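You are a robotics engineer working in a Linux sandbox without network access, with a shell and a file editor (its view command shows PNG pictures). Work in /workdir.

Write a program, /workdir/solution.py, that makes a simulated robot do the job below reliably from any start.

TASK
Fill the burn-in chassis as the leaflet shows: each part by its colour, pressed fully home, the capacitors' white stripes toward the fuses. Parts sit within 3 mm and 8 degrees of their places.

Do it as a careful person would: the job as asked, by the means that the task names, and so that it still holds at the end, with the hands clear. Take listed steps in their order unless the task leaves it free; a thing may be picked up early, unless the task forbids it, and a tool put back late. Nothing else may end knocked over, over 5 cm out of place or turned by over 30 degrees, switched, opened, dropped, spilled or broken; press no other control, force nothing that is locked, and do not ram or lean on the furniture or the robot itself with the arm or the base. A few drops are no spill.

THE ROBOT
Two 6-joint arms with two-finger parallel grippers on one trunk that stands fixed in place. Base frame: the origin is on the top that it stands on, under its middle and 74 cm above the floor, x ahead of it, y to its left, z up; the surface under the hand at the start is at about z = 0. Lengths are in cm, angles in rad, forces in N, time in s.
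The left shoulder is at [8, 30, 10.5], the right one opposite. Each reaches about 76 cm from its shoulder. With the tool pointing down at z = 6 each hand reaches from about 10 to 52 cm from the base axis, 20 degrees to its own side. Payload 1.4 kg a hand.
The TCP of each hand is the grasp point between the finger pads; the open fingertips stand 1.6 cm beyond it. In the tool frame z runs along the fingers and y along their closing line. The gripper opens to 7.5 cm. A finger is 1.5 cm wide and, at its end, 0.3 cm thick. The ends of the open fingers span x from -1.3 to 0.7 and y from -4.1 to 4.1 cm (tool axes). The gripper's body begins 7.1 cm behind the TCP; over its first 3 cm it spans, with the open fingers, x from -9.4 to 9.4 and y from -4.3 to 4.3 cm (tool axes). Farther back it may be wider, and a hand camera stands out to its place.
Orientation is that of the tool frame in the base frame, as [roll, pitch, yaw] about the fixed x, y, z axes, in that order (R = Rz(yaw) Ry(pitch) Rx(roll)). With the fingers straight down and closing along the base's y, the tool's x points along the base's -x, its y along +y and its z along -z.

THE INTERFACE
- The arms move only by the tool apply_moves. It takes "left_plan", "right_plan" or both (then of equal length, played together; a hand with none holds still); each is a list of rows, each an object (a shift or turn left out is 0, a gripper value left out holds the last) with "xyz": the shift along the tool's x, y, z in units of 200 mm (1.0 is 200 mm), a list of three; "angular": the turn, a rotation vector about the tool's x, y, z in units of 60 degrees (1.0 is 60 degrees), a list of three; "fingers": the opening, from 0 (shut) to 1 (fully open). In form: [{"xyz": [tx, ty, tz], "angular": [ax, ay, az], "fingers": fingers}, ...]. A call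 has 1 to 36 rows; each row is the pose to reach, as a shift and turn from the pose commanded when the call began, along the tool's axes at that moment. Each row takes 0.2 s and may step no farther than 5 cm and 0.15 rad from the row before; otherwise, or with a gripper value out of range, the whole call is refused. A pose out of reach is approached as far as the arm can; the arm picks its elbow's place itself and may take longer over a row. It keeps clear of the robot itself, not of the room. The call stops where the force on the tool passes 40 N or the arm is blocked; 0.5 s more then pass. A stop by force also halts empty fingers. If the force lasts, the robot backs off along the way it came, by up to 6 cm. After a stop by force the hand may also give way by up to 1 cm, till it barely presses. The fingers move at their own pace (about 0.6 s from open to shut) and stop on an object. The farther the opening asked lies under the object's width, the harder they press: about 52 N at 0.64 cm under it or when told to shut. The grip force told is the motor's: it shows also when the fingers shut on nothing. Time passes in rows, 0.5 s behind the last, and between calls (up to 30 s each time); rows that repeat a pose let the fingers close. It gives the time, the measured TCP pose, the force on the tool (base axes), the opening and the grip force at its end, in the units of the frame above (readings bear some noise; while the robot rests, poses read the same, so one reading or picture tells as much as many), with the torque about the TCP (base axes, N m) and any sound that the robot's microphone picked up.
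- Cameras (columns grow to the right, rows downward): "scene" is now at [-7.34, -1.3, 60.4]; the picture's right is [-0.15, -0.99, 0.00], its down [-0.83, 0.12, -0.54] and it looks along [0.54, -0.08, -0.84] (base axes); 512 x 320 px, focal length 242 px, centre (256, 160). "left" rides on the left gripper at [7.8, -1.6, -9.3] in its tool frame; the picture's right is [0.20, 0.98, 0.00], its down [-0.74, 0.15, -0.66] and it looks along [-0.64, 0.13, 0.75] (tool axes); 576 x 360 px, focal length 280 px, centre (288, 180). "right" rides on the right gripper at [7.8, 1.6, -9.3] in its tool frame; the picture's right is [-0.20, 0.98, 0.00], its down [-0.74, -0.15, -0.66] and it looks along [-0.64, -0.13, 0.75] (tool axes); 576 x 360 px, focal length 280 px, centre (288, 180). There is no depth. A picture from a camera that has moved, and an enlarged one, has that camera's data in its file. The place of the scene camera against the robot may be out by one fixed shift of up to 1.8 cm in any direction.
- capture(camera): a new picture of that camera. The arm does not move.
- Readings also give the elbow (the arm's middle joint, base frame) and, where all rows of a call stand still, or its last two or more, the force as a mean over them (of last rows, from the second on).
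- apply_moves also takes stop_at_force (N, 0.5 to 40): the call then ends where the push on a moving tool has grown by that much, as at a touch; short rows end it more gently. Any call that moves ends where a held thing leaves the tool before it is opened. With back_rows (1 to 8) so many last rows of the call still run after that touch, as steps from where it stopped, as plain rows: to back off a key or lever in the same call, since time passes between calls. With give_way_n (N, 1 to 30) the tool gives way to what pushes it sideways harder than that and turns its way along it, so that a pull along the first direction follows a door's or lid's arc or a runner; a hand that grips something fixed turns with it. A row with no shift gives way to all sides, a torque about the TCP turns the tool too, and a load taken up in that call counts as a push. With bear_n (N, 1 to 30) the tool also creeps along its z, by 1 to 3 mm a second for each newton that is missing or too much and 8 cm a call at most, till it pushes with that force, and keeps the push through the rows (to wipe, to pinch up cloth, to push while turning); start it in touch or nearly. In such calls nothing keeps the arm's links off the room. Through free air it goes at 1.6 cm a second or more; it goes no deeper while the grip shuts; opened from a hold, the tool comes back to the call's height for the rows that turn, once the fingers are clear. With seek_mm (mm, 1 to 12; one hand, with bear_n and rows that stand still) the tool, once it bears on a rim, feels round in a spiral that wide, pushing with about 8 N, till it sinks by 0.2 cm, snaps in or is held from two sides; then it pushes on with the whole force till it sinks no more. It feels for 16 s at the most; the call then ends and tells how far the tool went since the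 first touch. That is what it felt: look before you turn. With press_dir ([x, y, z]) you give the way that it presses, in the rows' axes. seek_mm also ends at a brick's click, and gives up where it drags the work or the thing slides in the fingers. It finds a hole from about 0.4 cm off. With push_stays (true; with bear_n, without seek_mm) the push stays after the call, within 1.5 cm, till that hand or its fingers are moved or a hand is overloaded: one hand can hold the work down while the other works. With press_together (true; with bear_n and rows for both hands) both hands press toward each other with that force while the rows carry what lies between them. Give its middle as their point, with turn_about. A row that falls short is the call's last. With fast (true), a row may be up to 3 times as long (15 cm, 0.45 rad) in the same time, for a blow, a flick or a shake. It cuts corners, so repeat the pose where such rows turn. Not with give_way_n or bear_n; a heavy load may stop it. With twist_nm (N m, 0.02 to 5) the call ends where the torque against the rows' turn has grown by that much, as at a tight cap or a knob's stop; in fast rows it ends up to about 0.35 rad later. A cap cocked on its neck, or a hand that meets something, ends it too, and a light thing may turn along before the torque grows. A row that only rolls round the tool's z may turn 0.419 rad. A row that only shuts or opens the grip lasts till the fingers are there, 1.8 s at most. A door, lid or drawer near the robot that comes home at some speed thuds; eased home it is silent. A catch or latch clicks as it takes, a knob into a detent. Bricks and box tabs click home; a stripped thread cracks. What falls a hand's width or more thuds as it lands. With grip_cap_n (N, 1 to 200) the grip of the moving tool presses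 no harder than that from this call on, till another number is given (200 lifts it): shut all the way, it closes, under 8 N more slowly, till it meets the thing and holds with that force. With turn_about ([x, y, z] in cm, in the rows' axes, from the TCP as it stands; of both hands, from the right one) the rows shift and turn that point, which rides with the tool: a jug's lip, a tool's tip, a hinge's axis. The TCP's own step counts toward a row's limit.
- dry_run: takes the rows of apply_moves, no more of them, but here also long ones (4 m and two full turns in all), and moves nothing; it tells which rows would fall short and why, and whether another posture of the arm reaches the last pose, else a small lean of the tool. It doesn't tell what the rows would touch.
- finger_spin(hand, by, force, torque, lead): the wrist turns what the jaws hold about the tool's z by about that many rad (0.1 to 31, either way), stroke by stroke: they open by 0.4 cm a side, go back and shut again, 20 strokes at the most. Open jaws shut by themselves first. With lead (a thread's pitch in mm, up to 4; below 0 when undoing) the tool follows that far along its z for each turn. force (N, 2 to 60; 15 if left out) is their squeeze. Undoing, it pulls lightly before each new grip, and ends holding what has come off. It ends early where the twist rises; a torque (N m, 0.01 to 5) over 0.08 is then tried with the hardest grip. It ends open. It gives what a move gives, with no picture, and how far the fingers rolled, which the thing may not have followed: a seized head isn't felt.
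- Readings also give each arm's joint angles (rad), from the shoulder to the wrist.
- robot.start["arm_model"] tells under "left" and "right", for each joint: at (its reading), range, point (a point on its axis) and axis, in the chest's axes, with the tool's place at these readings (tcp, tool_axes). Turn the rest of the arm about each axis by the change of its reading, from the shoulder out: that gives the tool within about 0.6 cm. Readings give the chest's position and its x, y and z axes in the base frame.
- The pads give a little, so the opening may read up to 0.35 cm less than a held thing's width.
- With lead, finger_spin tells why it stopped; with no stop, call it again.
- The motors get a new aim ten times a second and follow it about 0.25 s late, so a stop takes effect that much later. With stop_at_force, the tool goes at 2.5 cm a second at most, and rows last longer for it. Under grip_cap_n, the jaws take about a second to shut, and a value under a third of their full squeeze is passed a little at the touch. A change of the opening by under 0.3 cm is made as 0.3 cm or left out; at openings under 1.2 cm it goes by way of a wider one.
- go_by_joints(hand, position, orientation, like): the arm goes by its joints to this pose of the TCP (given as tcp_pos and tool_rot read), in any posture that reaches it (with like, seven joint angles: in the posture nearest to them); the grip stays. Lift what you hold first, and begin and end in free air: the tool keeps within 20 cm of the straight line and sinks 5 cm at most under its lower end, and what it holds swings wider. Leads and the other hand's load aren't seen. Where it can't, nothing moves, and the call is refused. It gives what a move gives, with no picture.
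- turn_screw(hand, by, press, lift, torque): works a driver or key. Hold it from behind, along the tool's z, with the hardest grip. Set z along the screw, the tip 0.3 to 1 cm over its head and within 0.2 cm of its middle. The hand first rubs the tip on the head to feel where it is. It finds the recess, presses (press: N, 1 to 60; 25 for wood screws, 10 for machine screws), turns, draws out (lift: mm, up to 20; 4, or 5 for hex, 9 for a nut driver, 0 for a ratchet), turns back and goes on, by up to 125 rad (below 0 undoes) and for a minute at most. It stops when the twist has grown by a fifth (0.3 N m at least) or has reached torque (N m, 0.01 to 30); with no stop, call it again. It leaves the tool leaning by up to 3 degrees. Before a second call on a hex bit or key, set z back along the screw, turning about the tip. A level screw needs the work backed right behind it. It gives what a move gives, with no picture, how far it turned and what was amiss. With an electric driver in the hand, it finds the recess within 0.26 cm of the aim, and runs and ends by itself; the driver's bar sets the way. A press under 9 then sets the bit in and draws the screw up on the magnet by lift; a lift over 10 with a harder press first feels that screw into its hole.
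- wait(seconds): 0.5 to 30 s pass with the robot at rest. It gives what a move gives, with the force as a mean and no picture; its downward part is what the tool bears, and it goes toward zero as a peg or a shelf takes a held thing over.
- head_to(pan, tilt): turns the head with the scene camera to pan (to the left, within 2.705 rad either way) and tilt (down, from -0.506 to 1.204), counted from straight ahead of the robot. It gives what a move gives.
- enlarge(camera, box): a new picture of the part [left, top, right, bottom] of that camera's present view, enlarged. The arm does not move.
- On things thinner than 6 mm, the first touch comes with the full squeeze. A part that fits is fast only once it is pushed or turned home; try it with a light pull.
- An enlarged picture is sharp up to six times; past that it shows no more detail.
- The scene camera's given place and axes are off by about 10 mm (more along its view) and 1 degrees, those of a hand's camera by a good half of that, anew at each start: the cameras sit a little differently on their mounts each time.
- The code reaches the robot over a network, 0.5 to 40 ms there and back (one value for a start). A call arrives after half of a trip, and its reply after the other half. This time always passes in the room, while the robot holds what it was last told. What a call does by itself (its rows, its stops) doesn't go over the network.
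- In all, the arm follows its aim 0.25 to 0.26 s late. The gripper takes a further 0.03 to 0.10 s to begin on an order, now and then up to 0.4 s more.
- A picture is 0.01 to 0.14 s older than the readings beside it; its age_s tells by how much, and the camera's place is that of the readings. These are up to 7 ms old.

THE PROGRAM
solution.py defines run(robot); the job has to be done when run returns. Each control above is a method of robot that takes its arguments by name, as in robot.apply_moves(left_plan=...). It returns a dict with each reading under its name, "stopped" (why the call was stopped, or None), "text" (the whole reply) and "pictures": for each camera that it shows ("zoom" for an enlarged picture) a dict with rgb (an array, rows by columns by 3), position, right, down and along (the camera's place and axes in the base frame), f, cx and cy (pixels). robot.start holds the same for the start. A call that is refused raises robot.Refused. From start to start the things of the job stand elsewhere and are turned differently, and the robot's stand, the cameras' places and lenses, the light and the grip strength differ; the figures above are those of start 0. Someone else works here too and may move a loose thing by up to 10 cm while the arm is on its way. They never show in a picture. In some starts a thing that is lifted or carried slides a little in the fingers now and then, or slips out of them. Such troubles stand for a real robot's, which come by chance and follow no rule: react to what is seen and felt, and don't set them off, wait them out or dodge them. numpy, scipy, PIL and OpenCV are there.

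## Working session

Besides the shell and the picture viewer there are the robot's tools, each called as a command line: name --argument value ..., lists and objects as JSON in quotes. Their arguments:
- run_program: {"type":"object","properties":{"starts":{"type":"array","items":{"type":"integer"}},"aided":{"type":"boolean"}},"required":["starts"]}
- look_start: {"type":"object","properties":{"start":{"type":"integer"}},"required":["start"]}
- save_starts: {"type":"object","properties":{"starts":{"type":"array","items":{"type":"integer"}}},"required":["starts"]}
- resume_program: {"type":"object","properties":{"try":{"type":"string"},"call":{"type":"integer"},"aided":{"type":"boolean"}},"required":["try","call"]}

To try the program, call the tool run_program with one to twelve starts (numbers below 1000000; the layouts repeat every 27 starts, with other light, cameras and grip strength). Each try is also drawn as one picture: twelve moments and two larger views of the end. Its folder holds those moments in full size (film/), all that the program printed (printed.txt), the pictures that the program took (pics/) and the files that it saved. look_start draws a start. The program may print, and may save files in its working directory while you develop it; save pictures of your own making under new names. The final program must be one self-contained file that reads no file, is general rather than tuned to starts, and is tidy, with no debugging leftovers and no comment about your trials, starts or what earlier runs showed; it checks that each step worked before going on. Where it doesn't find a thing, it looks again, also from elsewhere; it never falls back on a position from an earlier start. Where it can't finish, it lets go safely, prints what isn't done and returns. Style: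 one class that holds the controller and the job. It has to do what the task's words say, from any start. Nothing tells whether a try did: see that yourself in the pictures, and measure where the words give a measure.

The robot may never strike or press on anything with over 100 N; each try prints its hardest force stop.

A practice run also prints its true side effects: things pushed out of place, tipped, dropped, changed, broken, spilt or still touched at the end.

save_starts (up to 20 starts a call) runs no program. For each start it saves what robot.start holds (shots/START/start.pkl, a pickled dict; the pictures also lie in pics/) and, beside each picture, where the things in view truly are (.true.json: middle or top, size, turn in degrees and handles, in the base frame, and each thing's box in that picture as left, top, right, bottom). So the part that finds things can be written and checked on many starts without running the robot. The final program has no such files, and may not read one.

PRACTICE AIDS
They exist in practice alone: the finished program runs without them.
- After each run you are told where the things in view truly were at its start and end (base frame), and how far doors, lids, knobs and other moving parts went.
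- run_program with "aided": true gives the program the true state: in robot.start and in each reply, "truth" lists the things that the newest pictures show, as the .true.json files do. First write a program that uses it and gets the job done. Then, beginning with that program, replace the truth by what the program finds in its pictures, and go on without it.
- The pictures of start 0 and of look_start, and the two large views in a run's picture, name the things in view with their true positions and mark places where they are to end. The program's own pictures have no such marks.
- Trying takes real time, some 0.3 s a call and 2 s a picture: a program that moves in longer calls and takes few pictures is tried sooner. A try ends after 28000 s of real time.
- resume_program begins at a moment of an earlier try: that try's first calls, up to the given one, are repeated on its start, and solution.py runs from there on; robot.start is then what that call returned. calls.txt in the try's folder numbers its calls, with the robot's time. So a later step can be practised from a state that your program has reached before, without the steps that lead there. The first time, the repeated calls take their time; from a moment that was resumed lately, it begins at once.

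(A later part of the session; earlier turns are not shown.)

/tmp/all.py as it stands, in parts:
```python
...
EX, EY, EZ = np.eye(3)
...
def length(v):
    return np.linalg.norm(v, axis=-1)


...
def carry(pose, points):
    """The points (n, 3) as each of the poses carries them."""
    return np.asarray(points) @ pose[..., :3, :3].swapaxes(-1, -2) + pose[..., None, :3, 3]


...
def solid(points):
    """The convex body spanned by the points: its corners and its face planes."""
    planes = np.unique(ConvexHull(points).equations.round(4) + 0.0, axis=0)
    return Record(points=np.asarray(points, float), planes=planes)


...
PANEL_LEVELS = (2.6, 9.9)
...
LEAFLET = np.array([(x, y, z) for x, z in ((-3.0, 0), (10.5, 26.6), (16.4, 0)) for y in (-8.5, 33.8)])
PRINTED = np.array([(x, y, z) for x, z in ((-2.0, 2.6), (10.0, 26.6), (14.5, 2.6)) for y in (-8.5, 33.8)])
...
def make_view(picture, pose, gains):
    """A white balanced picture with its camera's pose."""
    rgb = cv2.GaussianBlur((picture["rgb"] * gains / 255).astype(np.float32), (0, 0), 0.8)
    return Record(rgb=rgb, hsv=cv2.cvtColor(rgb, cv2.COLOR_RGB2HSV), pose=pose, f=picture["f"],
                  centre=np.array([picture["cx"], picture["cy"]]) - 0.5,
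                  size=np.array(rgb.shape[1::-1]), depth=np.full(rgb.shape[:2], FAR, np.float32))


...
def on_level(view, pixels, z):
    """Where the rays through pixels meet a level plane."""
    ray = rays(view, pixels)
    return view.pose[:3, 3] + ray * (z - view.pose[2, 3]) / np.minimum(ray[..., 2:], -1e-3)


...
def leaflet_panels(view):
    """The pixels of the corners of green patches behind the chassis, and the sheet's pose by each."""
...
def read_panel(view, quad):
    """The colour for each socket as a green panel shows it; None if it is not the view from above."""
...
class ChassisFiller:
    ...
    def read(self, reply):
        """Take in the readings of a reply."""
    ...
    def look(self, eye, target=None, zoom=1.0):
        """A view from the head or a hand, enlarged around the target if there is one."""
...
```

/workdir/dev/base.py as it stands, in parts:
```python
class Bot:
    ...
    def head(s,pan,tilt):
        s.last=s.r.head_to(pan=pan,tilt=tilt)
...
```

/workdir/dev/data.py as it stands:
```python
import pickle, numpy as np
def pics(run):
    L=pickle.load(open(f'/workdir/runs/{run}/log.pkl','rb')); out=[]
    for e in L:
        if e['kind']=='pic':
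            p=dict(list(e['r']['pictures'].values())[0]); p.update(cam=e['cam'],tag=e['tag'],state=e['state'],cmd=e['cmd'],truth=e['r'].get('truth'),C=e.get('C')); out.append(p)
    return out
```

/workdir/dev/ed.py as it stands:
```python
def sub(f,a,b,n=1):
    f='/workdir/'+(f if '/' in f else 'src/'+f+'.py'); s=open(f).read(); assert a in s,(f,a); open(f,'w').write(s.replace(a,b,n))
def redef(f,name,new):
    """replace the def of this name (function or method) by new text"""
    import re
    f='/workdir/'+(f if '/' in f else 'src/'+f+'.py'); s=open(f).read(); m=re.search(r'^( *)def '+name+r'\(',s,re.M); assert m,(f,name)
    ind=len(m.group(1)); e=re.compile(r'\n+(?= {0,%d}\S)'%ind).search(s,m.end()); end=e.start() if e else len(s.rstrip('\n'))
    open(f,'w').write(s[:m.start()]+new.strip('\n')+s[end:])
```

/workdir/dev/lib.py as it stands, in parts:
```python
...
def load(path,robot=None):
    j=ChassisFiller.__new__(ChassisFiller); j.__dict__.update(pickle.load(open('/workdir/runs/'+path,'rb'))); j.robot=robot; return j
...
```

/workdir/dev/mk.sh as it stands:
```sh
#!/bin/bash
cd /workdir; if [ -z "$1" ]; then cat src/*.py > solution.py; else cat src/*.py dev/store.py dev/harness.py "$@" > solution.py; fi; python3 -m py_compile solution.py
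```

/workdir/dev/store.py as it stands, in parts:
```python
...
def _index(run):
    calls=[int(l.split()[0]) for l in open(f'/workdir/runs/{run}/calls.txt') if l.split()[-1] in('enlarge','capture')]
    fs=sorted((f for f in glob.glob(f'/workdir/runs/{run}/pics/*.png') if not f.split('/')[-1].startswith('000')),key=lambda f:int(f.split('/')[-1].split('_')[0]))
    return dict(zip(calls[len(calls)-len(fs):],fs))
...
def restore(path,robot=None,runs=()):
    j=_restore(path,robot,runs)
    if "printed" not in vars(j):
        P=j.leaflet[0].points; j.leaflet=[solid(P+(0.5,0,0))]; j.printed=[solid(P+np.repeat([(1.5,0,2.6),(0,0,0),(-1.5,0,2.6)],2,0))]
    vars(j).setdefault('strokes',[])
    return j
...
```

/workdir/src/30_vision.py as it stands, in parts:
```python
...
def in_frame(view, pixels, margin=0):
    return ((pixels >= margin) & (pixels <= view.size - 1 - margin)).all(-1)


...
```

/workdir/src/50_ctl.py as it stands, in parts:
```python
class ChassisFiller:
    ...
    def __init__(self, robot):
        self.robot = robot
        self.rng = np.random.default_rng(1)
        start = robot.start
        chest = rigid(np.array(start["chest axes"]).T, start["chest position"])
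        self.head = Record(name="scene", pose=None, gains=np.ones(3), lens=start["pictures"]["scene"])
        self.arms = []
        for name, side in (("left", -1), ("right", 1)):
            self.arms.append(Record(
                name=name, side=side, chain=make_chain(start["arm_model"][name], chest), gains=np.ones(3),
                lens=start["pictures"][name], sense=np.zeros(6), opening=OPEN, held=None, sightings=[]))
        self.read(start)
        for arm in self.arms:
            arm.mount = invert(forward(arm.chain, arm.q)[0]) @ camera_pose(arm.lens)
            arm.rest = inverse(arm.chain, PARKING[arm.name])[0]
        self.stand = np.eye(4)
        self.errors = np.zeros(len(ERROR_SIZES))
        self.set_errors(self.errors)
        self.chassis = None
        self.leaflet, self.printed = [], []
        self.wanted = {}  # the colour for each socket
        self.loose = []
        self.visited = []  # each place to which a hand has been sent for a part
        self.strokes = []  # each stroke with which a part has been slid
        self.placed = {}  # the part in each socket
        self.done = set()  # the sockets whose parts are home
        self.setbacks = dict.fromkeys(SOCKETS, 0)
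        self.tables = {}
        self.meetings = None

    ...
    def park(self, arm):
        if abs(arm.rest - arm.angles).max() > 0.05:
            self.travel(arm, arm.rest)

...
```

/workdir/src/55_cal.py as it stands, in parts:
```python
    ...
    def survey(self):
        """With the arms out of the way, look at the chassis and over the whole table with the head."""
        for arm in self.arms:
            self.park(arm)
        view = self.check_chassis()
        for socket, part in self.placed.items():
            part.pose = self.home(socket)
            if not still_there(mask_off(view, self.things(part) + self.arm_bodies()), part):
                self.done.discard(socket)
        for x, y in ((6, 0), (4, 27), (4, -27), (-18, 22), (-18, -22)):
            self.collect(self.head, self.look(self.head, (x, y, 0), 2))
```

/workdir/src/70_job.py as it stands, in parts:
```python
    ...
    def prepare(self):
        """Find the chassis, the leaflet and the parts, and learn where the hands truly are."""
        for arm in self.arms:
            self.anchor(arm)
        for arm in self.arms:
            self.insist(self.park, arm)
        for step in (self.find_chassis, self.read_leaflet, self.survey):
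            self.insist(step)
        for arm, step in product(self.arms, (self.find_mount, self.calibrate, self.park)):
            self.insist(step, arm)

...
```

```bash
cd /workdir; cat dev/store.py; cat > dev/t61.py <<'E'
exec(open('/workdir/dev/lib.py').read())
run=sys.argv[1]
import re
cps=sorted(int(re.findall(r's(\d+)\.pkl',f)[0]) for f in glob.glob('/workdir/runs/%s/s*.pkl'%run))
j=restore('%s/s%d.pkl'%(run,cps[2]))
P=j.leaflet[0].points; print(P[P[:,2]<1])
I=_index(run)
for n in sorted(I):
    p=json.load(open(I[n][:-4]+'.json'))
    if n<10 or p['position'][2]<50 or p['position'][0]>5: continue
    p['rgb']=cv2.imread(I[n])[...,::-1]
    v=make_view(p,j.head.pose,j.head.gains)
    for quad,sheet in leaflet_panels(v):
        print(n,'zoom %.1f'%(v.f/242),sheet[:2,3],'yaw %.1f'%np.degrees(np.arctan2(sheet[1,0],sheet[0,0])), bool(read_panel(v,quad)))
E
python3 dev/t61.py 053_start159 2>&1 | awk 'NR<8 || NR%3==0' | head -70
```

```text
# ---- dev: compact pickles; views are rebuilt from the pictures of the runs in RUNS
import pickle,glob,json,zlib,io,functools
RUNS=[]
@functools.lru_cache(8)
def _index(run):
    calls=[int(l.split()[0]) for l in open(f'/workdir/runs/{run}/calls.txt') if l.split()[-1] in('enlarge','capture')]
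    fs=sorted((f for f in glob.glob(f'/workdir/runs/{run}/pics/*.png') if not f.split('/')[-1].startswith('000')),key=lambda f:int(f.split('/')[-1].split('_')[0]))
    return dict(zip(calls[len(calls)-len(fs):],fs))
def _view(n,pose,gains,depth):
    f=next(_index(r)[n] for r in RUNS if n in _index(r)); p=json.load(open(f[:-4]+'.json')); p['rgb']=cv2.imread(f)[...,::-1]
    v=_make_view(p,pose,gains); v.n=n; v.gains=gains
    v.depth=cv2.resize(np.frombuffer(zlib.decompress(depth),np.float16).reshape(v.size[::-1]//2).astype(np.float32),tuple(v.size),interpolation=cv2.INTER_NEAREST); return v
def _witness(view,name,colour,pose): return None
def _shape(name): return SHAPES[name]
_make_view=make_view; _mkwitness=witness
class Pk(pickle.Pickler):
    def persistent_id(s,o):
        if type(o) is Record:
            d=vars(o)
            if 'hsv' in d: return ('_view',(o.n,o.pose,o.gains,zlib.compress(o.depth[::2,::2].astype(np.float16).tobytes(),1)))
            if 'pieces' in d and o.name in SHAPES: return ('_shape',(o.name,))
class Un(pickle.Unpickler):
    def persistent_load(s,p): return globals()[p[0]](*p[1])
def pack(o): b=io.BytesIO(); Pk(b,4).dump(o); return b.getvalue()
def unpack(b): return Un(io.BytesIO(b)).load()
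def records(run):
    RUNS[:]=[run]; f=open(f'/workdir/runs/{run}/vis.pkl','rb')
    while True:
        try: yield pickle.load(f)
        except EOFError: return
def restore(path,robot=None,runs=()):
    j=_restore(path,robot,runs)
    if "printed" not in vars(j):
        P=j.leaflet[0].points; j.leaflet=[solid(P+(0.5,0,0))]; j.printed=[solid(P+np.repeat([(1.5,0,2.6),(0,0,0),(-1.5,0,2.6)],2,0))]
    vars(j).setdefault('strokes',[])
    return j
def _restore(path,robot=None,runs=()):
    RUNS[:]=[path.split('/')[0],*runs]; j=ChassisFiller.__new__(ChassisFiller); j.__dict__.update(unpack(open('/workdir/runs/'+path,'rb').read())); j.robot=robot; return j
[[ 16.34 -27.95   0.  ]
 [ 16.62  14.34   0.  ]
 [ 35.74 -28.08   0.  ]
 [ 36.02  14.22   0.  ]]
10 zoom 2.4 [ 19.4  -19.43] yaw -0.2 True
11 zoom 4.8 [ 19.4  -19.47] yaw -0.4 True
12 zoom 2.8 [ 16.46 -18.43] yaw -8.2 False
24 zoom 4.8 [ 19.36 -19.44] yaw 0.1 True
28 zoom 1.6 [ 19.39 -19.49] yaw 0.2 True
228 zoom 4.8 [ 19.12 -19.28] yaw -3.2 True
232 zoom 1.6 [ 18.12 -18.85] yaw -8.7 False
244 zoom 1.6 [ 19.69 -19.49] yaw 0.5 True
257 zoom 1.6 [ 19.89 -19.43] yaw 0.2 True
260 zoom 1.6 [ 19.89 -19.38] yaw -0.4 True
269 zoom 1.6 [ 19.89 -19.38] yaw -0.4 False
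283 zoom 1.6 [ 19.84 -19.3 ] yaw -0.5 True
405 zoom 4.8 [ 19.69 -19.21] yaw -3.0 True
419 zoom 1.6 [ 20.42 -19.52] yaw 0.6 True
422 zoom 1.6 [ 20.33 -19.45] yaw 0.1 False
431 zoom 1.6 [ 20.33 -19.45] yaw 0.1 False
446 zoom 1.6 [ 20.37 -19.4 ] yaw 1.4 True
464 zoom 1.6 [ 21.14 -19.34] yaw 1.8 True
479 zoom 1.6 [ 21.13 -19.37] yaw 1.6 True
482 zoom 1.6 [ 21.19 -19.42] yaw 1.6 True
499 zoom 1.6 [ 21.14 -19.34] yaw 1.8 True
513 zoom 4.8 [ 20.88 -19.32] yaw 0.1 True
517 zoom 1.6 [ 18.86 -18.55] yaw -9.2 False
531 zoom 1.6 [ 21.14 -19.34] yaw 1.8 True
539 zoom 1.6 [ 21.13 -19.37] yaw 1.6 True
543 zoom 1.6 [ 18.86 -18.55] yaw -9.2 False
559 zoom 1.6 [ 21.19 -19.42] yaw 1.6 False
572 zoom 4.8 [ 20.97 -19.34] yaw 0.9 True
576 zoom 1.6 [ 18.86 -18.55] yaw -9.2 False
585 zoom 1.6 [ 21.19 -19.42] yaw 1.6 True
609 zoom 1.6 [ 21.91 -19.3 ] yaw 3.1 False
628 zoom 1.6 [ 21.9  -19.34] yaw 2.1 False
647 zoom 1.6 [ 21.84 -19.2 ] yaw 2.5 False
671 zoom 1.6 [ 21.91 -19.3 ] yaw 3.1 False
682 zoom 4.8 [ 21.66 -19.27] yaw 1.9 True
696 zoom 1.6 [ 21.83 -19.23] yaw 2.7 True
699 zoom 1.6 [ 21.8  -19.31] yaw 3.6 False
715 zoom 1.6 [ 21.96 -19.43] yaw 2.7 False
731 zoom 1.6 [ 21.91 -19.3 ] yaw 3.1 False
750 zoom 1.6 [ 21.83 -19.23] yaw 2.7 True
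754 zoom 1.6 [ 19.36 -18.44] yaw -8.2 False
771 zoom 1.6 [ 21.8  -19.31] yaw 3.6 False
780 zoom 4.8 [ 21.68 -19.3 ] yaw 2.1 True
794 zoom 1.6 [ 21.83 -19.23] yaw 2.7 True
797 zoom 1.6 [ 21.8  -19.31] yaw 3.6 False
814 zoom 1.6 [ 21.8  -19.31] yaw 3.6 False
1007 zoom 1.6 [ 21.96 -19.43] yaw 2.7 True
1204 zoom 1.6 [ 21.91 -19.3 ] yaw 3.1 False
1410 zoom 1.6 [ 21.83 -19.23] yaw 2.7 True
1415 zoom 1.6 [ 19.36 -18.44] yaw -8.2 False
1471 zoom 1.6 [ 21.78 -19.36] yaw 3.8 True
1486 zoom 1.6 [ 21.91 -19.3 ] yaw 3.1 False
1582 zoom 1.6 [ 21.83 -19.23] yaw 2.7 True
1597 zoom 1.6 [ 21.83 -19.23] yaw 2.7 False
1611 zoom 1.6 [ 21.83 -19.23] yaw 2.7 False
1617 zoom 1.6 [ 19.36 -18.44] yaw -8.2 False
1629 zoom 1.6 [ 21.8  -19.31] yaw 3.6 False
1721 zoom 1.6 [ 21.8  -19.31] yaw 3.6 True
1890 zoom 1.6 [ 21.8  -19.31] yaw 3.6 False
```

```bash
cd /workdir; cat dev/ed.py | head -30; cat dev/res.sh; sed -n 1,32p src/50_ctl.py; cat > /tmp/e.py <<'E'
exec(open('/workdir/dev/ed.py').read())
redef('55_cal','read_leaflet','''    def sight_leaflet(self, near):
        """Look closely at the leaflet and note where it stands; gives the colours that it shows, or None."""
        view = self.look(self.head, near[:3, 3] + np.mean(PANEL_LEVELS) * EZ, 6)
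        for quad, sheet in leaflet_panels(view):
            if colours := read_panel(view, quad):
                self.sheet = sheet
                self.leaflet, self.printed = [solid(carry(sheet, LEAFLET))], [solid(carry(sheet, PRINTED))]
                return colours

    def read_leaflet(self):
        """Find the leaflet and read from it which colour goes into each socket."""
        for y, zoom in product((-15, 5, -35, 25), (3, 2)):
            for _, sheet in leaflet_panels(self.look(self.head, (20, y, 6), zoom)):
                self.wanted = self.sight_leaflet(sheet)
                if self.wanted:
                    return
        raise RuntimeError("the leaflet could not be read")
''')
sub('55_cal','''        """With the arms out of the way, look at the chassis and over the whole table with the head."""
        for arm in self.arms:
            self.park(arm)
''','''        """With the arms out of the way, look at the leaflet, the chassis and the whole table with the head."""
        for arm in self.arms:
            self.park(arm)
        self.sight_leaflet(self.sheet)
''')
sub('50_ctl','self.leaflet, self.printed = [], []','self.sheet, self.leaflet, self.printed = None, [], []')
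E
python3 /tmp/e.py; cat > dev/t62.py <<'E'
exec(open('/workdir/dev/lib.py').read())
import re
for run in sys.argv[1:]:
  run=run.split('/')[-1]
  cps=sorted(int(re.findall(r's(\d+)\.pkl',f)[0]) for f in glob.glob('/workdir/runs/%s/s*.pkl'%run))
  j=restore('%s/s%d.pkl'%(run,cps[2]))
  I=_index(run); k=0
  for n in sorted(I):
    p=json.load(open(I[n][:-4]+'.json'))
    if n<9 or p['position'][2]<50 or p['position'][0]>5 or p['f']<5.5*j.head.lens['f']: continue
    p['rgb']=cv2.imread(I[n])[...,::-1]
    v=make_view(p,j.head.pose,j.head.gains)
    for quad,sheet in leaflet_panels(v):
        if not read_panel(v,quad): continue
        s=on_level(v, quad, np.repeat(PANEL_LEVELS, 2)[:, None]); a=s[1]-s[0]; b=s[3]-s[2]; k+=1
        if k<14: print(run,n,sheet[:2,3],'yaw low %.1f top %.1f'%tuple(np.degrees(np.arctan2(-c[0],c[1])) for c in (a,b)),'len %.1f %.1f'%(length(a),length(b)), read_panel(v,quad)==j.wanted, (s[2]+s[3])[:2]/2-sheet[:2,3], quad.min(0), quad.max(0))
E
python3 dev/t62.py runs/053_start*
```

```text
def sub(f,a,b,n=1):
    f='/workdir/'+(f if '/' in f else 'src/'+f+'.py'); s=open(f).read(); assert a in s,(f,a); open(f,'w').write(s.replace(a,b,n))
def redef(f,name,new):
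    """replace the def of this name (function or method) by new text"""
    import re
    f='/workdir/'+(f if '/' in f else 'src/'+f+'.py'); s=open(f).read(); m=re.search(r'^( *)def '+name+r'\(',s,re.M); assert m,(f,name)
    ind=len(m.group(1)); e=re.compile(r'\n+(?= {0,%d}\S)'%ind).search(s,m.end()); end=e.start() if e else len(s.rstrip('\n'))
    open(f,'w').write(s[:m.start()]+new.strip('\n')+s[end:])
#!/bin/bash
# res.sh RUN N calls [python statements]
cat > /tmp/res.py <<E2
def run(robot):
    j=make(robot,'$1/s$2.pkl'); trace(j); SPY.limit=SPY.n+$3
    $4
    guard(j,j.fill)
E2
/workdir/dev/mk.sh dev/trace.py /tmp/res.py


class ChassisFiller:
    """The controller of both arms and the job. A setback is raised as a RuntimeError."""

    def __init__(self, robot):
        self.robot = robot
        self.rng = np.random.default_rng(1)
        start = robot.start
        chest = rigid(np.array(start["chest axes"]).T, start["chest position"])
        self.head = Record(name="scene", pose=None, gains=np.ones(3), lens=start["pictures"]["scene"])
        self.arms = []
        for name, side in (("left", -1), ("right", 1)):
            self.arms.append(Record(
                name=name, side=side, chain=make_chain(start["arm_model"][name], chest), gains=np.ones(3),
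                lens=start["pictures"][name], sense=np.zeros(6), opening=OPEN, held=None, sightings=[]))
        self.read(start)
        for arm in self.arms:
            arm.mount = invert(forward(arm.chain, arm.q)[0]) @ camera_pose(arm.lens)
            arm.rest = inverse(arm.chain, PARKING[arm.name])[0]
        self.stand = np.eye(4)
        self.errors = np.zeros(len(ERROR_SIZES))
        self.set_errors(self.errors)
        self.chassis = None
        self.leaflet, self.printed = [], []
        self.wanted = {}  # the colour for each socket
        self.loose = []
        self.visited = []  # each place to which a hand has been sent for a part
        self.strokes = []  # each stroke with which a part has been slid
        self.placed = {}  # the part in each socket
        self.done = set()  # the sockets whose parts are home
        self.setbacks = dict.fromkeys(SOCKETS, 0)
053_start154 11 [ 19.34 -19.48] yaw low 0.1 top -0.4 len 13.1 13.0 True [1.73 0.12] [161.  86.] [344. 231.]
053_start154 25 [ 18.94 -19.31] yaw low 0.1 top -7.4 len 13.1 12.4 True [1.34 0.28] [155.   0.] [338. 130.]
053_start155 11 [ 19.33 -19.49] yaw low -0.0 top 0.2 len 13.2 13.0 True [1.7  0.13] [153.  94.] [359. 222.]
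053_start155 22 [ 18.74 -19.22] yaw low -0.0 top -2.9 len 13.0 12.5 True [1.19 0.36] [312.   0.] [511. 114.]
053_start156 11 [ 19.29 -19.42] yaw low 0.0 top 0.2 len 13.2 13.1 True [1.74 0.14] [133.  67.] [369. 250.]
053_start157 11 [ 19.23 -19.36] yaw low -0.0 top -0.2 len 13.0 13.0 True [1.7  0.14] [155.  82.] [348. 236.]
053_start159 11 [ 19.4  -19.47] yaw low -0.3 top -0.4 len 13.1 12.9 True [1.69 0.1 ] [168.  90.] [339. 228.]
053_start159 24 [ 19.36 -19.44] yaw low 0.1 top -0.0 len 13.2 13.0 True [1.69 0.15] [192.   1.] [365. 140.]
053_start159 25 [ 19.36 -19.44] yaw low 0.1 top -0.0 len 13.2 13.0 True [1.69 0.15] [54. 10.] [227. 149.]
053_start159 228 [ 19.12 -19.28] yaw low -0.2 top -6.3 len 13.0 12.6 True [1.36 0.22] [249.   0.] [420. 127.]
053_start159 243 [ 19.61 -19.44] yaw low 0.3 top -0.0 len 13.1 13.1 True [1.69 0.13] [170.   5.] [342. 144.]
053_start159 258 [ 19.76 -19.33] yaw low 0.5 top -3.0 len 13.0 12.8 True [1.47 0.22] [219.   0.] [390. 132.]
053_start159 282 [ 19.98 -19.84] yaw low 0.4 top 0.4 len 12.7 11.6 True [ 1.69 -0.12] [0. 5.] [153. 143.]
053_start159 405 [ 19.69 -19.21] yaw low 0.5 top -6.7 len 13.0 12.5 True [1.28 0.31] [239.   0.] [410. 125.]
053_start159 420 [ 20.09 -19.35] yaw low 0.9 top -4.9 len 13.1 12.5 True [1.39 0.24] [213.   0.] [383. 129.]
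053_start159 445 [ 20.24 -19.39] yaw low 0.9 top -1.3 len 13.1 12.8 True [1.54 0.21] [185.   0.] [356. 135.]
053_start159 480 [ 20.88 -19.32] yaw low 2.3 top -2.1 len 13.1 12.7 True [1.45 0.29] [181.   0.] [351. 133.]
053_start159 498 [ 20.88 -19.32] yaw low 2.3 top -2.1 len 13.1 12.7 True [1.45 0.29] [181.   0.] [351. 133.]
053_start159 513 [ 20.88 -19.32] yaw low 2.3 top -2.1 len 13.1 12.7 True [1.45 0.29] [181.   0.] [351. 133.]
053_start162 11 [ 19.33 -19.46] yaw low -0.1 top -0.3 len 13.1 13.0 True [1.75 0.07] [140.  84.] [375. 232.]
053_start164 11 [ 19.39 -19.52] yaw low -0.1 top -0.4 len 13.1 12.9 True [1.71 0.08] [165.  99.] [349. 218.]
053_start164 22 [ 19.27 -19.45] yaw low -0.5 top -1.9 len 13.1 13.0 True [1.59 0.11] [235.   0.] [420. 115.]
053_start164 23 [ 19.38 -19.49] yaw low -0.1 top -0.5 len 13.2 13.0 True [1.65 0.11] [154.   0.] [339. 118.]
053_start174 11 [ 19.32 -19.43] yaw low -0.2 top -0.3 len 13.1 13.1 True [1.71 0.13] [155.  80.] [348. 237.]
053_start174 26 [ 18.92 -19.44] yaw low 0.1 top -8.6 len 13.2 11.9 True [1.32 0.16] [0. 0.] [185. 141.]
```

```bash
cd /workdir; sed -n 46,49p src/30_vision.py; cat > /tmp/e.py <<'E'
exec(open('/workdir/dev/ed.py').read())
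sub('55_cal','if colours := read_panel(view, quad):','if in_frame(view, quad, 3).all() and (colours := read_panel(view, quad)):')
E
python3 /tmp/e.py; ls runs/053_start159/s4*.pkl; dev/res.sh 053_start159 467 170 "j.sheet=rigid(np.eye(3),(19.4,-19.4,0)); j.survey()"
```

```text
def in_frame(view, pixels, margin=0):
    return ((pixels >= margin) & (pixels <= view.size - 1 - margin)).all(-1)


runs/053_start159/s409.pkl
runs/053_start159/s424.pkl
runs/053_start159/s426.pkl
runs/053_start159/s433.pkl
runs/053_start159/s449.pkl
runs/053_start159/s458.pkl
runs/053_start159/s467.pkl
runs/053_start159/s484.pkl
```

resume_program --try "053_start159" --call 467 --aided true

```text
start 159: the program ran to its end; ended at 939 s after 170 calls; force stops 0; side effects: burn relay5 is still touched; picture: runs/055_start159/film.png
truly, at the start (base frame, cm): blue plug-in capacitor middle [46.5, 3.0, 4.2], turned -90.0 degrees; brown plug-in capacitor middle [41.0, 14.1, 2.1], turned 178.0 degrees; brown plug-in capacitor middle [53.2, -32.6, 1.9], turned -180.0 degrees; blue plug-in capacitor middle [49.7, -42.4, 2.0], turned 156.0 degrees; orange plug-in relay middle [55.5, 6.4, 1.3], turned 78.0 degrees; orange plug-in relay middle [51.1, 8.0, 2.1], turned 11.0 degrees; orange plug-in relay middle [42.8, -34.0, 2.1], turned -1.0 degrees; red shorting link middle [37.6, -46.0, 1.4], turned 142.0 degrees; red shorting link middle [30.5, -41.5, 3.1], turned -90.0 degrees; yellow blade fuse middle [30.5, -35.0, 3.1], turned -90.0 degrees; blue blade fuse middle [30.4, 6.3, 2.0], turned -1.0 degrees; yellow blade fuse middle [31.3, 14.0, 1.3], turned -178.0 degrees; blue blade fuse middle [11.9, 5.6, 0.5], turned 102.0 degrees
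truly, at the end (base frame, cm): blue plug-in capacitor middle [42.7, -5.2, 5.8], turned -90.0 degrees; brown plug-in capacitor middle [42.7, -10.6, 5.8], turned -90.0 degrees; brown plug-in capacitor middle [42.7, -16.0, 5.8], turned -90.0 degrees; blue plug-in capacitor middle [42.7, -21.4, 5.8], turned -90.0 degrees; orange plug-in relay middle [55.5, 6.4, 1.3], turned 78.0 degrees; orange plug-in relay middle [27.7, 5.5, 11.5], turned -16.0 degrees; orange plug-in relay middle [42.8, -34.0, 2.1], turned -1.0 degrees; red shorting link middle [37.6, -46.0, 1.4], turned 142.0 degrees; red shorting link middle [30.5, -41.5, 3.1], turned -90.0 degrees; yellow blade fuse middle [30.5, -35.0, 3.1], turned -90.0 degrees; blue blade fuse middle [30.4, 6.3, 2.0], turned 0.0 degrees; yellow blade fuse middle [31.3, 14.0, 1.3], turned -178.0 degrees; blue blade fuse middle [11.9, 5.6, 0.5], turned 102.0 degrees; burn-in chassis middle [37.5, -16.0, 2.5], turned -90.0 degrees; burn-in kit board middle [36.5, -16.0, 1.3], turned -90.0 degrees
```

```bash
cd /workdir; cut -c1-170 runs/055_start159/out.txt | head -40; sed -n 646,700p runs/053_start159/out.txt | cut -c1-190; sed -n 625,645p runs/053_start159/out.txt | cut -c1-190
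```

```text
[ 474  674.6] survey 10
[ 474  674.6] PICK C3 right brown [ 16.11 -16.86   2.09] cost 5.54  lean  90 roll -75 at [0.89 0.   1.1 ] tilt 23 open 3.5
[ 476  693.2]   located brown capacitor [ 17.03 -17.32   1.38] [ 0.04 -1.    0.01] m 0.80 err [ 0.05 -0.15  0.19]
[ 476  693.2] ** Setback: the part does not lie as it seemed to
[ 484  700.8] survey 10
[ 484  700.8] PUSH right brown [ 17.03 -17.32   1.38] [-0.7  -5.56  0.  ] cost 7.62 open 0.0 dip 0.0 tilt 17
[ 487  711.4]   located brown capacitor [ 17.05 -17.3    1.21] [ 0.03 -1.    0.01] m 0.77 err [ 0.07 -0.13  0.02]
[ 501  733.1] survey 10
[ 501  733.1] PICK C3 right brown [ 17.03 -25.99   1.34] cost 3.82  lean  90 roll -90 at [0.89 0.   1.45] tilt 10 open 3.1
[ 504  742.1]   located brown capacitor [ 17.08 -26.08   1.2 ] [ 0.19 -0.98 -0.  ] m 0.94 err [ 0.06 -0.    0.  ]
[ 511  751.3] ** Setback: the fingers did not get round the part
[ 511  751.3]    miss [-0.12 -0.01 -0.41  0.02  0.02  0.08] w 3.14 F [-3.4  2.7  5.1]
[ 521  760.1] survey 10
[ 521  760.1] PICK C3 right brown [ 17.08 -26.08   1.2 ] cost 5.30  lean  75 roll -90 at [0.  0.  1.6] tilt 20 open 3.1
[ 524  768.2]   located brown capacitor [ 17.18 -26.08   1.16] [ 0.19 -0.98  0.  ] m 0.91 err [ 0.16 -0.   -0.04]
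[ 532  778.0]   closed right w 2.35 lean  74 roll -90 at [0.73 0.   1.9 ] miss [ 0.2  -0.1  -0.08]
[ 534  779.9]   held lean  76 roll -87 at [0.82 0.01 1.7 ] score 0.74 share 0.81 shown 0.86 moved 0.33
[ 534  779.9]        err [ 0.24 -0.04  0.2 ]
[ 534  779.9] PASS right cost 2.45
[ 534  779.9]   meeting [ 2.07 -0.71  0.97 -1.    0.02 -0.65] lean -90 roll 180 at [0.89 0.   1.1 ] room 0.57
[ 536  784.8]   held lean  76 roll -89 at [0.83 0.02 1.67] score 0.52 share 0.84 shown 0.73 moved 0.07
[ 536  784.8]        err [0.29 0.08 0.29]
[ 538  788.0]   offered [-0.2   0.12 -0.16 -1.45  0.5  -0.18]
[ 544  795.6]   closed left w 2.35 lean -90 roll-179 at [0.89 0.   1.09] miss [ 0.04  0.05 -0.03]
[ 548  799.6]   held lean -92 roll 176 at [ 0.9  -0.05  1.24] score 0.45 share 0.97 shown 0.65 moved 0.31
[ 548  799.6]        err [-0.    0.04  0.05]
[ 550  807.5] PASS left cost 1.27
[ 550  807.5]   meeting [-0.12 -0.22  0.59 -0.31  0.74 -1.2 ] lean   0 roll -90 at [0.   0.   1.87] room 0.60
[ 552  811.9]   held lean -92 roll 177 at [ 0.91 -0.03  1.23] score 0.60 share 0.91 shown 0.77 moved 0.04
[ 552  811.9]        err [0.   0.03 0.2 ]
[ 555  819.8]   offered [ 0.23  0.08  0.14 -0.41 -0.18 -0.83]
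[ 561  827.5] ** Setback: the fingers did not close on the part
[ 561  827.5]    miss [ 0.05 -0.8  -0.23  1.53  0.06 -0.28] w 0.00 F [-5.5 -5.1  2.1]
[ 568  841.2]   held lean -91 roll 176 at [ 0.91 -0.03  1.23] score 0.61 share 0.98 shown 0.78 moved 0.04
[ 568  841.2]        err [0.13 0.04 0.09]
[ 568  841.2] PASS left cost 1.28
[ 568  841.2]   meeting [-0.32 -0.28  0.64 -0.32  0.8  -1.49] lean   0 roll -90 at [0.   0.   1.87] room 0.59
[ 570  844.3]   held lean -91 roll 176 at [ 0.91 -0.03  1.22] score 0.64 share 0.96 shown 0.82 moved 0.01
[ 570  844.3]        err [0.03 0.03 0.13]
[ 573  852.5]   offered [ 0.17  0.09  0.1  -0.56 -0.13 -0.81]
[1631 2610.9] PICK F4 right blue [-24.94  21.71   0.31] cost 5.23  lean  75 roll 180 at [0.  0.  1.6] tilt 15 open 4.6
[1633 2618.3]   located blue fuse [-24.99  21.75   0.74] [-0.97 -0.22 -0.12] m 1.56 err [0.05 0.02 0.16]
[1640 2626.7]   closed right w 2.97 lean  59 roll-180 at [-0.56  0.    1.44] miss [ 0.3  -0.71 -0.28]
[1642 2628.6]   held lean  56 roll 180 at [-0.4  0.   1.4] score 1.37 share 0.91 shown 0.99 moved 0.26
[1642 2628.6]        err [0.11 0.17 0.22]
[1642 2628.6] PASS right cost 4.17
[1642 2628.6]   meeting [ 1.41 -0.63  1.04 -0.44 -1.01  2.71] lean-150 roll -90 at [0.56 0.   1.42] room 0.39
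[1644 2633.1]   held lean  55 roll 180 at [-0.47 -0.    1.47] score 1.12 share 0.90 shown 1.00 moved 0.14
[1644 2633.1]        err [ 0.11  0.15 -0.27]
[1647 2639.6]   offered [0. 0. 0. 0. 0. 0.]
[1651 2645.3] ** Setback: the fingers did not get round the part
[1651 2645.3]    miss [ 0.27 -1.06 -0.29  1.61  1.81 -1.93] w 1.99 F [-0.6 12.2  2.7]
[1658 2659.2]   held lean  53 roll-180 at [-0.48 -0.    1.47] score 1.21 share 0.92 shown 1.00 moved 0.04
[1658 2659.2]        err [ 0.16 -0.08 -0.24]
[1658 2659.2] PASS right cost 4.39
[1658 2659.2]   meeting [ 1.34 -0.62  1.12 -0.37 -1.09  2.57] lean-150 roll -90 at [0.56 0.   1.42] room 0.38
[1660 2662.8]   held lean  52 roll-180 at [-0.48 -0.02  1.46] score 1.09 share 0.95 shown 1.00 moved 0.03
[1660 2662.8]        err [ 0.13  0.17 -0.33]
[1663 2669.8]   offered [0. 0. 0. 0. 0. 0.]
[1668 2676.7] ** Setback: the fingers did not get round the part
[1668 2676.7]    miss [-0.06 -1.15 -0.41  1.48  0.46 -2.07] w 1.99 F [-1.7 14.1  1.8]
[1675 2690.3]   held lean  51 roll-180 at [-0.48 -0.01  1.45] score 1.18 share 0.93 shown 1.00 moved 0.04
[1675 2690.3]        err [ 0.19 -0.08 -0.3 ]
[1675 2690.3] PASS right cost 5.30
[1675 2690.3]   meeting [ 1.38 -0.69  1.08 -0.43 -1.06  2.71] lean-150 roll -90 at [0.56 0.   1.42] room 0.38
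[1677 2693.7]   held lean  51 roll-180 at [-0.47 -0.02  1.44] score 1.12 share 0.94 shown 1.00 moved 0.03
[1677 2693.7]        err [ 0.12  0.09 -0.29]
[1680 2700.4]   offered [0. 0. 0. 0. 0. 0.]
[1685 2707.1] ** Setback: the fingers did not get round the part
[1685 2707.1]    miss [ 0.02 -1.14 -0.42  1.29  0.51 -2.64] w 1.96 F [-0.9 15.3  0.7]
[1692 2720.7]   held lean  51 roll-180 at [-0.47 -0.01  1.43] score 1.29 share 0.92 shown 1.00 moved 0.02
[1692 2720.7]        err [ 0.07 -0.03 -0.27]
[1692 2720.7] PASS right cost 4.75
[1692 2720.7]   meeting [ 1.35 -0.27  0.63 -0.24 -0.92  2.35] lean-150 roll -90 at [0.56 0.   1.42] room 0.37
[1694 2724.0]   held lean  51 roll-180 at [-0.45 -0.01  1.41] score 1.24 share 0.93 shown 1.00 moved 0.04
[1694 2724.0]        err [ 0.21  0.05 -0.29]
[1697 2730.9]   offered [0. 0. 0. 0. 0. 0.]
[1702 2737.8] ** Setback: the fingers did not get round the part
[1702 2737.8]    miss [ 0.19 -0.81 -0.39  0.72  1.09 -1.82] w 1.99 F [-3.4 12.8  1.3]
[1708 2751.4] PUT right
[1723 2773.4] survey 3
[1723 2773.4] PICK F3 left yellow [-11.6   29.7    1.32] cost 2.95  lean  45 roll 180 at [0.  0.  1.6] tilt 40 open 4.6
[1725 2779.5]   located yellow fuse [-11.68  29.74   1.4 ] [ 0.09 -0.99 -0.04] m 1.14 err [-0.13  0.07  0.08]
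[1728 2788.3]   located yellow fuse [-11.54  29.67   1.41] [ 0.1  -0.99 -0.08] m 0.71 err [ 0.02 -0.01  0.07]
[1736 2796.9]   closed left w 2.80 lean -91 roll-180 at [0.31 0.   1.23] miss [ 0.19 -0.4  -0.14]
[1738 2798.6]   held lean -88 roll-180 at [ 0.4  -0.01  1.3 ] score 1.31 share 0.94 shown 0.97 moved 0.20
[1738 2798.6]        err [-0.07  0.05  0.04]
[1738 2798.6] PASS left cost 1.40
[1738 2798.6]   meeting [-0.19 -0.73  1.15 -1.02  0.7  -1.63] lean   0 roll  90 at [0.   0.   1.57] room 0.45
[1740 2805.0]   held lean -87 roll-180 at [ 0.44 -0.03  1.25] score 1.28 share 0.96 shown 0.99 moved 0.09
[1740 2805.0]        err [ 0.01 -0.01 -0.04]
[1742 2810.4]   offered [ 0.17 -0.03  0.33  0.12 -0.11  0.06]
[1748 2817.9] ** Setback: the fingers did not close on the part
[1748 2817.9]    miss [ 0.01  0.25 -0.15 -0.44  0.21  0.04] w 0.00 F [-4.5 -7.3  0.1]
[1754 2829.6]   held lean -88 roll 180 at [ 0.45 -0.03  1.25] score 1.18 share 0.90 shown 0.99 moved 0.02
[1568 2500.4] PICK F3 left yellow [-6.17 30.62  1.32] cost 2.34  lean -90 roll 180 at [0.  0.  1.3] tilt 3 open 4.6
[1572 2511.2]   located yellow fuse [-6.33 30.55  1.55] [ 0.04 -0.99 -0.14] m 1.38 err [-0.01  0.08  0.17]
[1575 2519.3]   located yellow fuse [-6.36 30.6   1.5 ] [ 0.03 -1.   -0.06] m 1.39 err [-0.04  0.12  0.16]
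[1578 2527.4]   located yellow fuse [-6.32 30.54  1.43] [ 0.04 -0.99 -0.11] m 1.39 err [-0.    0.06  0.07]
[1578 2527.4] ** Setback: the part looks different from each side
[1586 2532.9] survey 3
[1586 2532.9] PICK F3 left yellow [-6.32 30.54  1.43] cost 2.64  lean  45 roll 180 at [0.   0.   1.45] tilt 39 open 4.6
[1588 2538.7]   located yellow fuse [-6.34 30.6   1.55] [ 0.03 -1.   -0.03] m 1.37 err [-0.03  0.12  0.23]
[1591 2546.9]   located yellow fuse [-6.3  30.55  1.44] [ 0.04 -0.99 -0.11] m 1.38 err [0.02 0.07 0.07]
[1594 2555.0]   located yellow fuse [-6.35 30.6   1.53] [ 0.03 -1.   -0.05] m 1.39 err [-0.03  0.12  0.2 ]
[1594 2555.0] ** Setback: the part looks different from each side
[1601 2560.1] survey 3
[1601 2560.1] PUSH left yellow [-6.35 30.6   1.53] [5.16 2.18 0.  ] cost 1.37 open 1.7 dip 0.0 tilt 14
[1603 2569.3]   located yellow fuse [-6.19 30.62  1.25] [ 0.03 -1.   -0.06] m 1.27 err [ 0.12  0.14 -0.09]
[1617 2586.3] survey 3
[1617 2586.3] PICK F3 left yellow [-12.1   29.5    2.47] cost 12.20  lean -75 roll -90 at [-0.49  0.    1.58] tilt 17 open 2.6
[1619 2591.2]   located yellow fuse [-11.72  29.77   1.45] [ 0.1  -0.99 -0.07] m 1.12 err [-0.17  0.09  0.11]
[1621 2598.2]   located yellow fuse [-11.69  29.78   1.43] [ 0.09 -0.99 -0.06] m 1.10 err [-0.13  0.1   0.1 ]
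[1624 2606.6]   located yellow fuse [-11.6   29.7    1.32] [ 0.1  -0.99 -0.08] m 1.21 err [-0.05  0.02 -0.03]
[1624 2606.6] ** Setback: the part looks different from each side
[1631 2610.9] survey 3
```

```bash
cd /workdir; dev/mk.sh; cp -r src old/src_056; wc -l solution.py; grep -c "^class " solution.py; awk 'length>120' solution.py | wc -l; grep -n -i -E "truth|pickle|open\(|trial|debug|todo" solution.py; python3 -c "import runpy; print(runpy.run_path('solution.py')['run'])"; sed -n 1,18p solution.py
```

```text
2534 solution.py
1
0
680:        trials = nudge(poses[:, None], steps)
681:        results = score(trials.reshape(-1, 4, 4)).reshape(len(poses), -1)
683:        poses[better] = trials[better, results.argmax(1)[better]]
<function run at 0x7f87ca6ed4e0>
"""Fill the burn-in chassis as its leaflet shows.

Each part is found with the head and hand cameras, picked up however it lies, passed from
hand to hand until it is held pins down, lined up over its socket by eye and pressed home.

Lengths are in cm. The world frame lies on the table under the middle of the chassis, with x
from the fuses to the capacitors. A part's frame lies in the middle of its body, with z along
its pins and, on a capacitor, x toward the stripe.
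"""
from itertools import product
from types import SimpleNamespace as Record

import cv2
import numpy as np
from scipy.optimize import least_squares
from scipy.spatial import ConvexHull
from scipy.spatial.transform import Rotation
```

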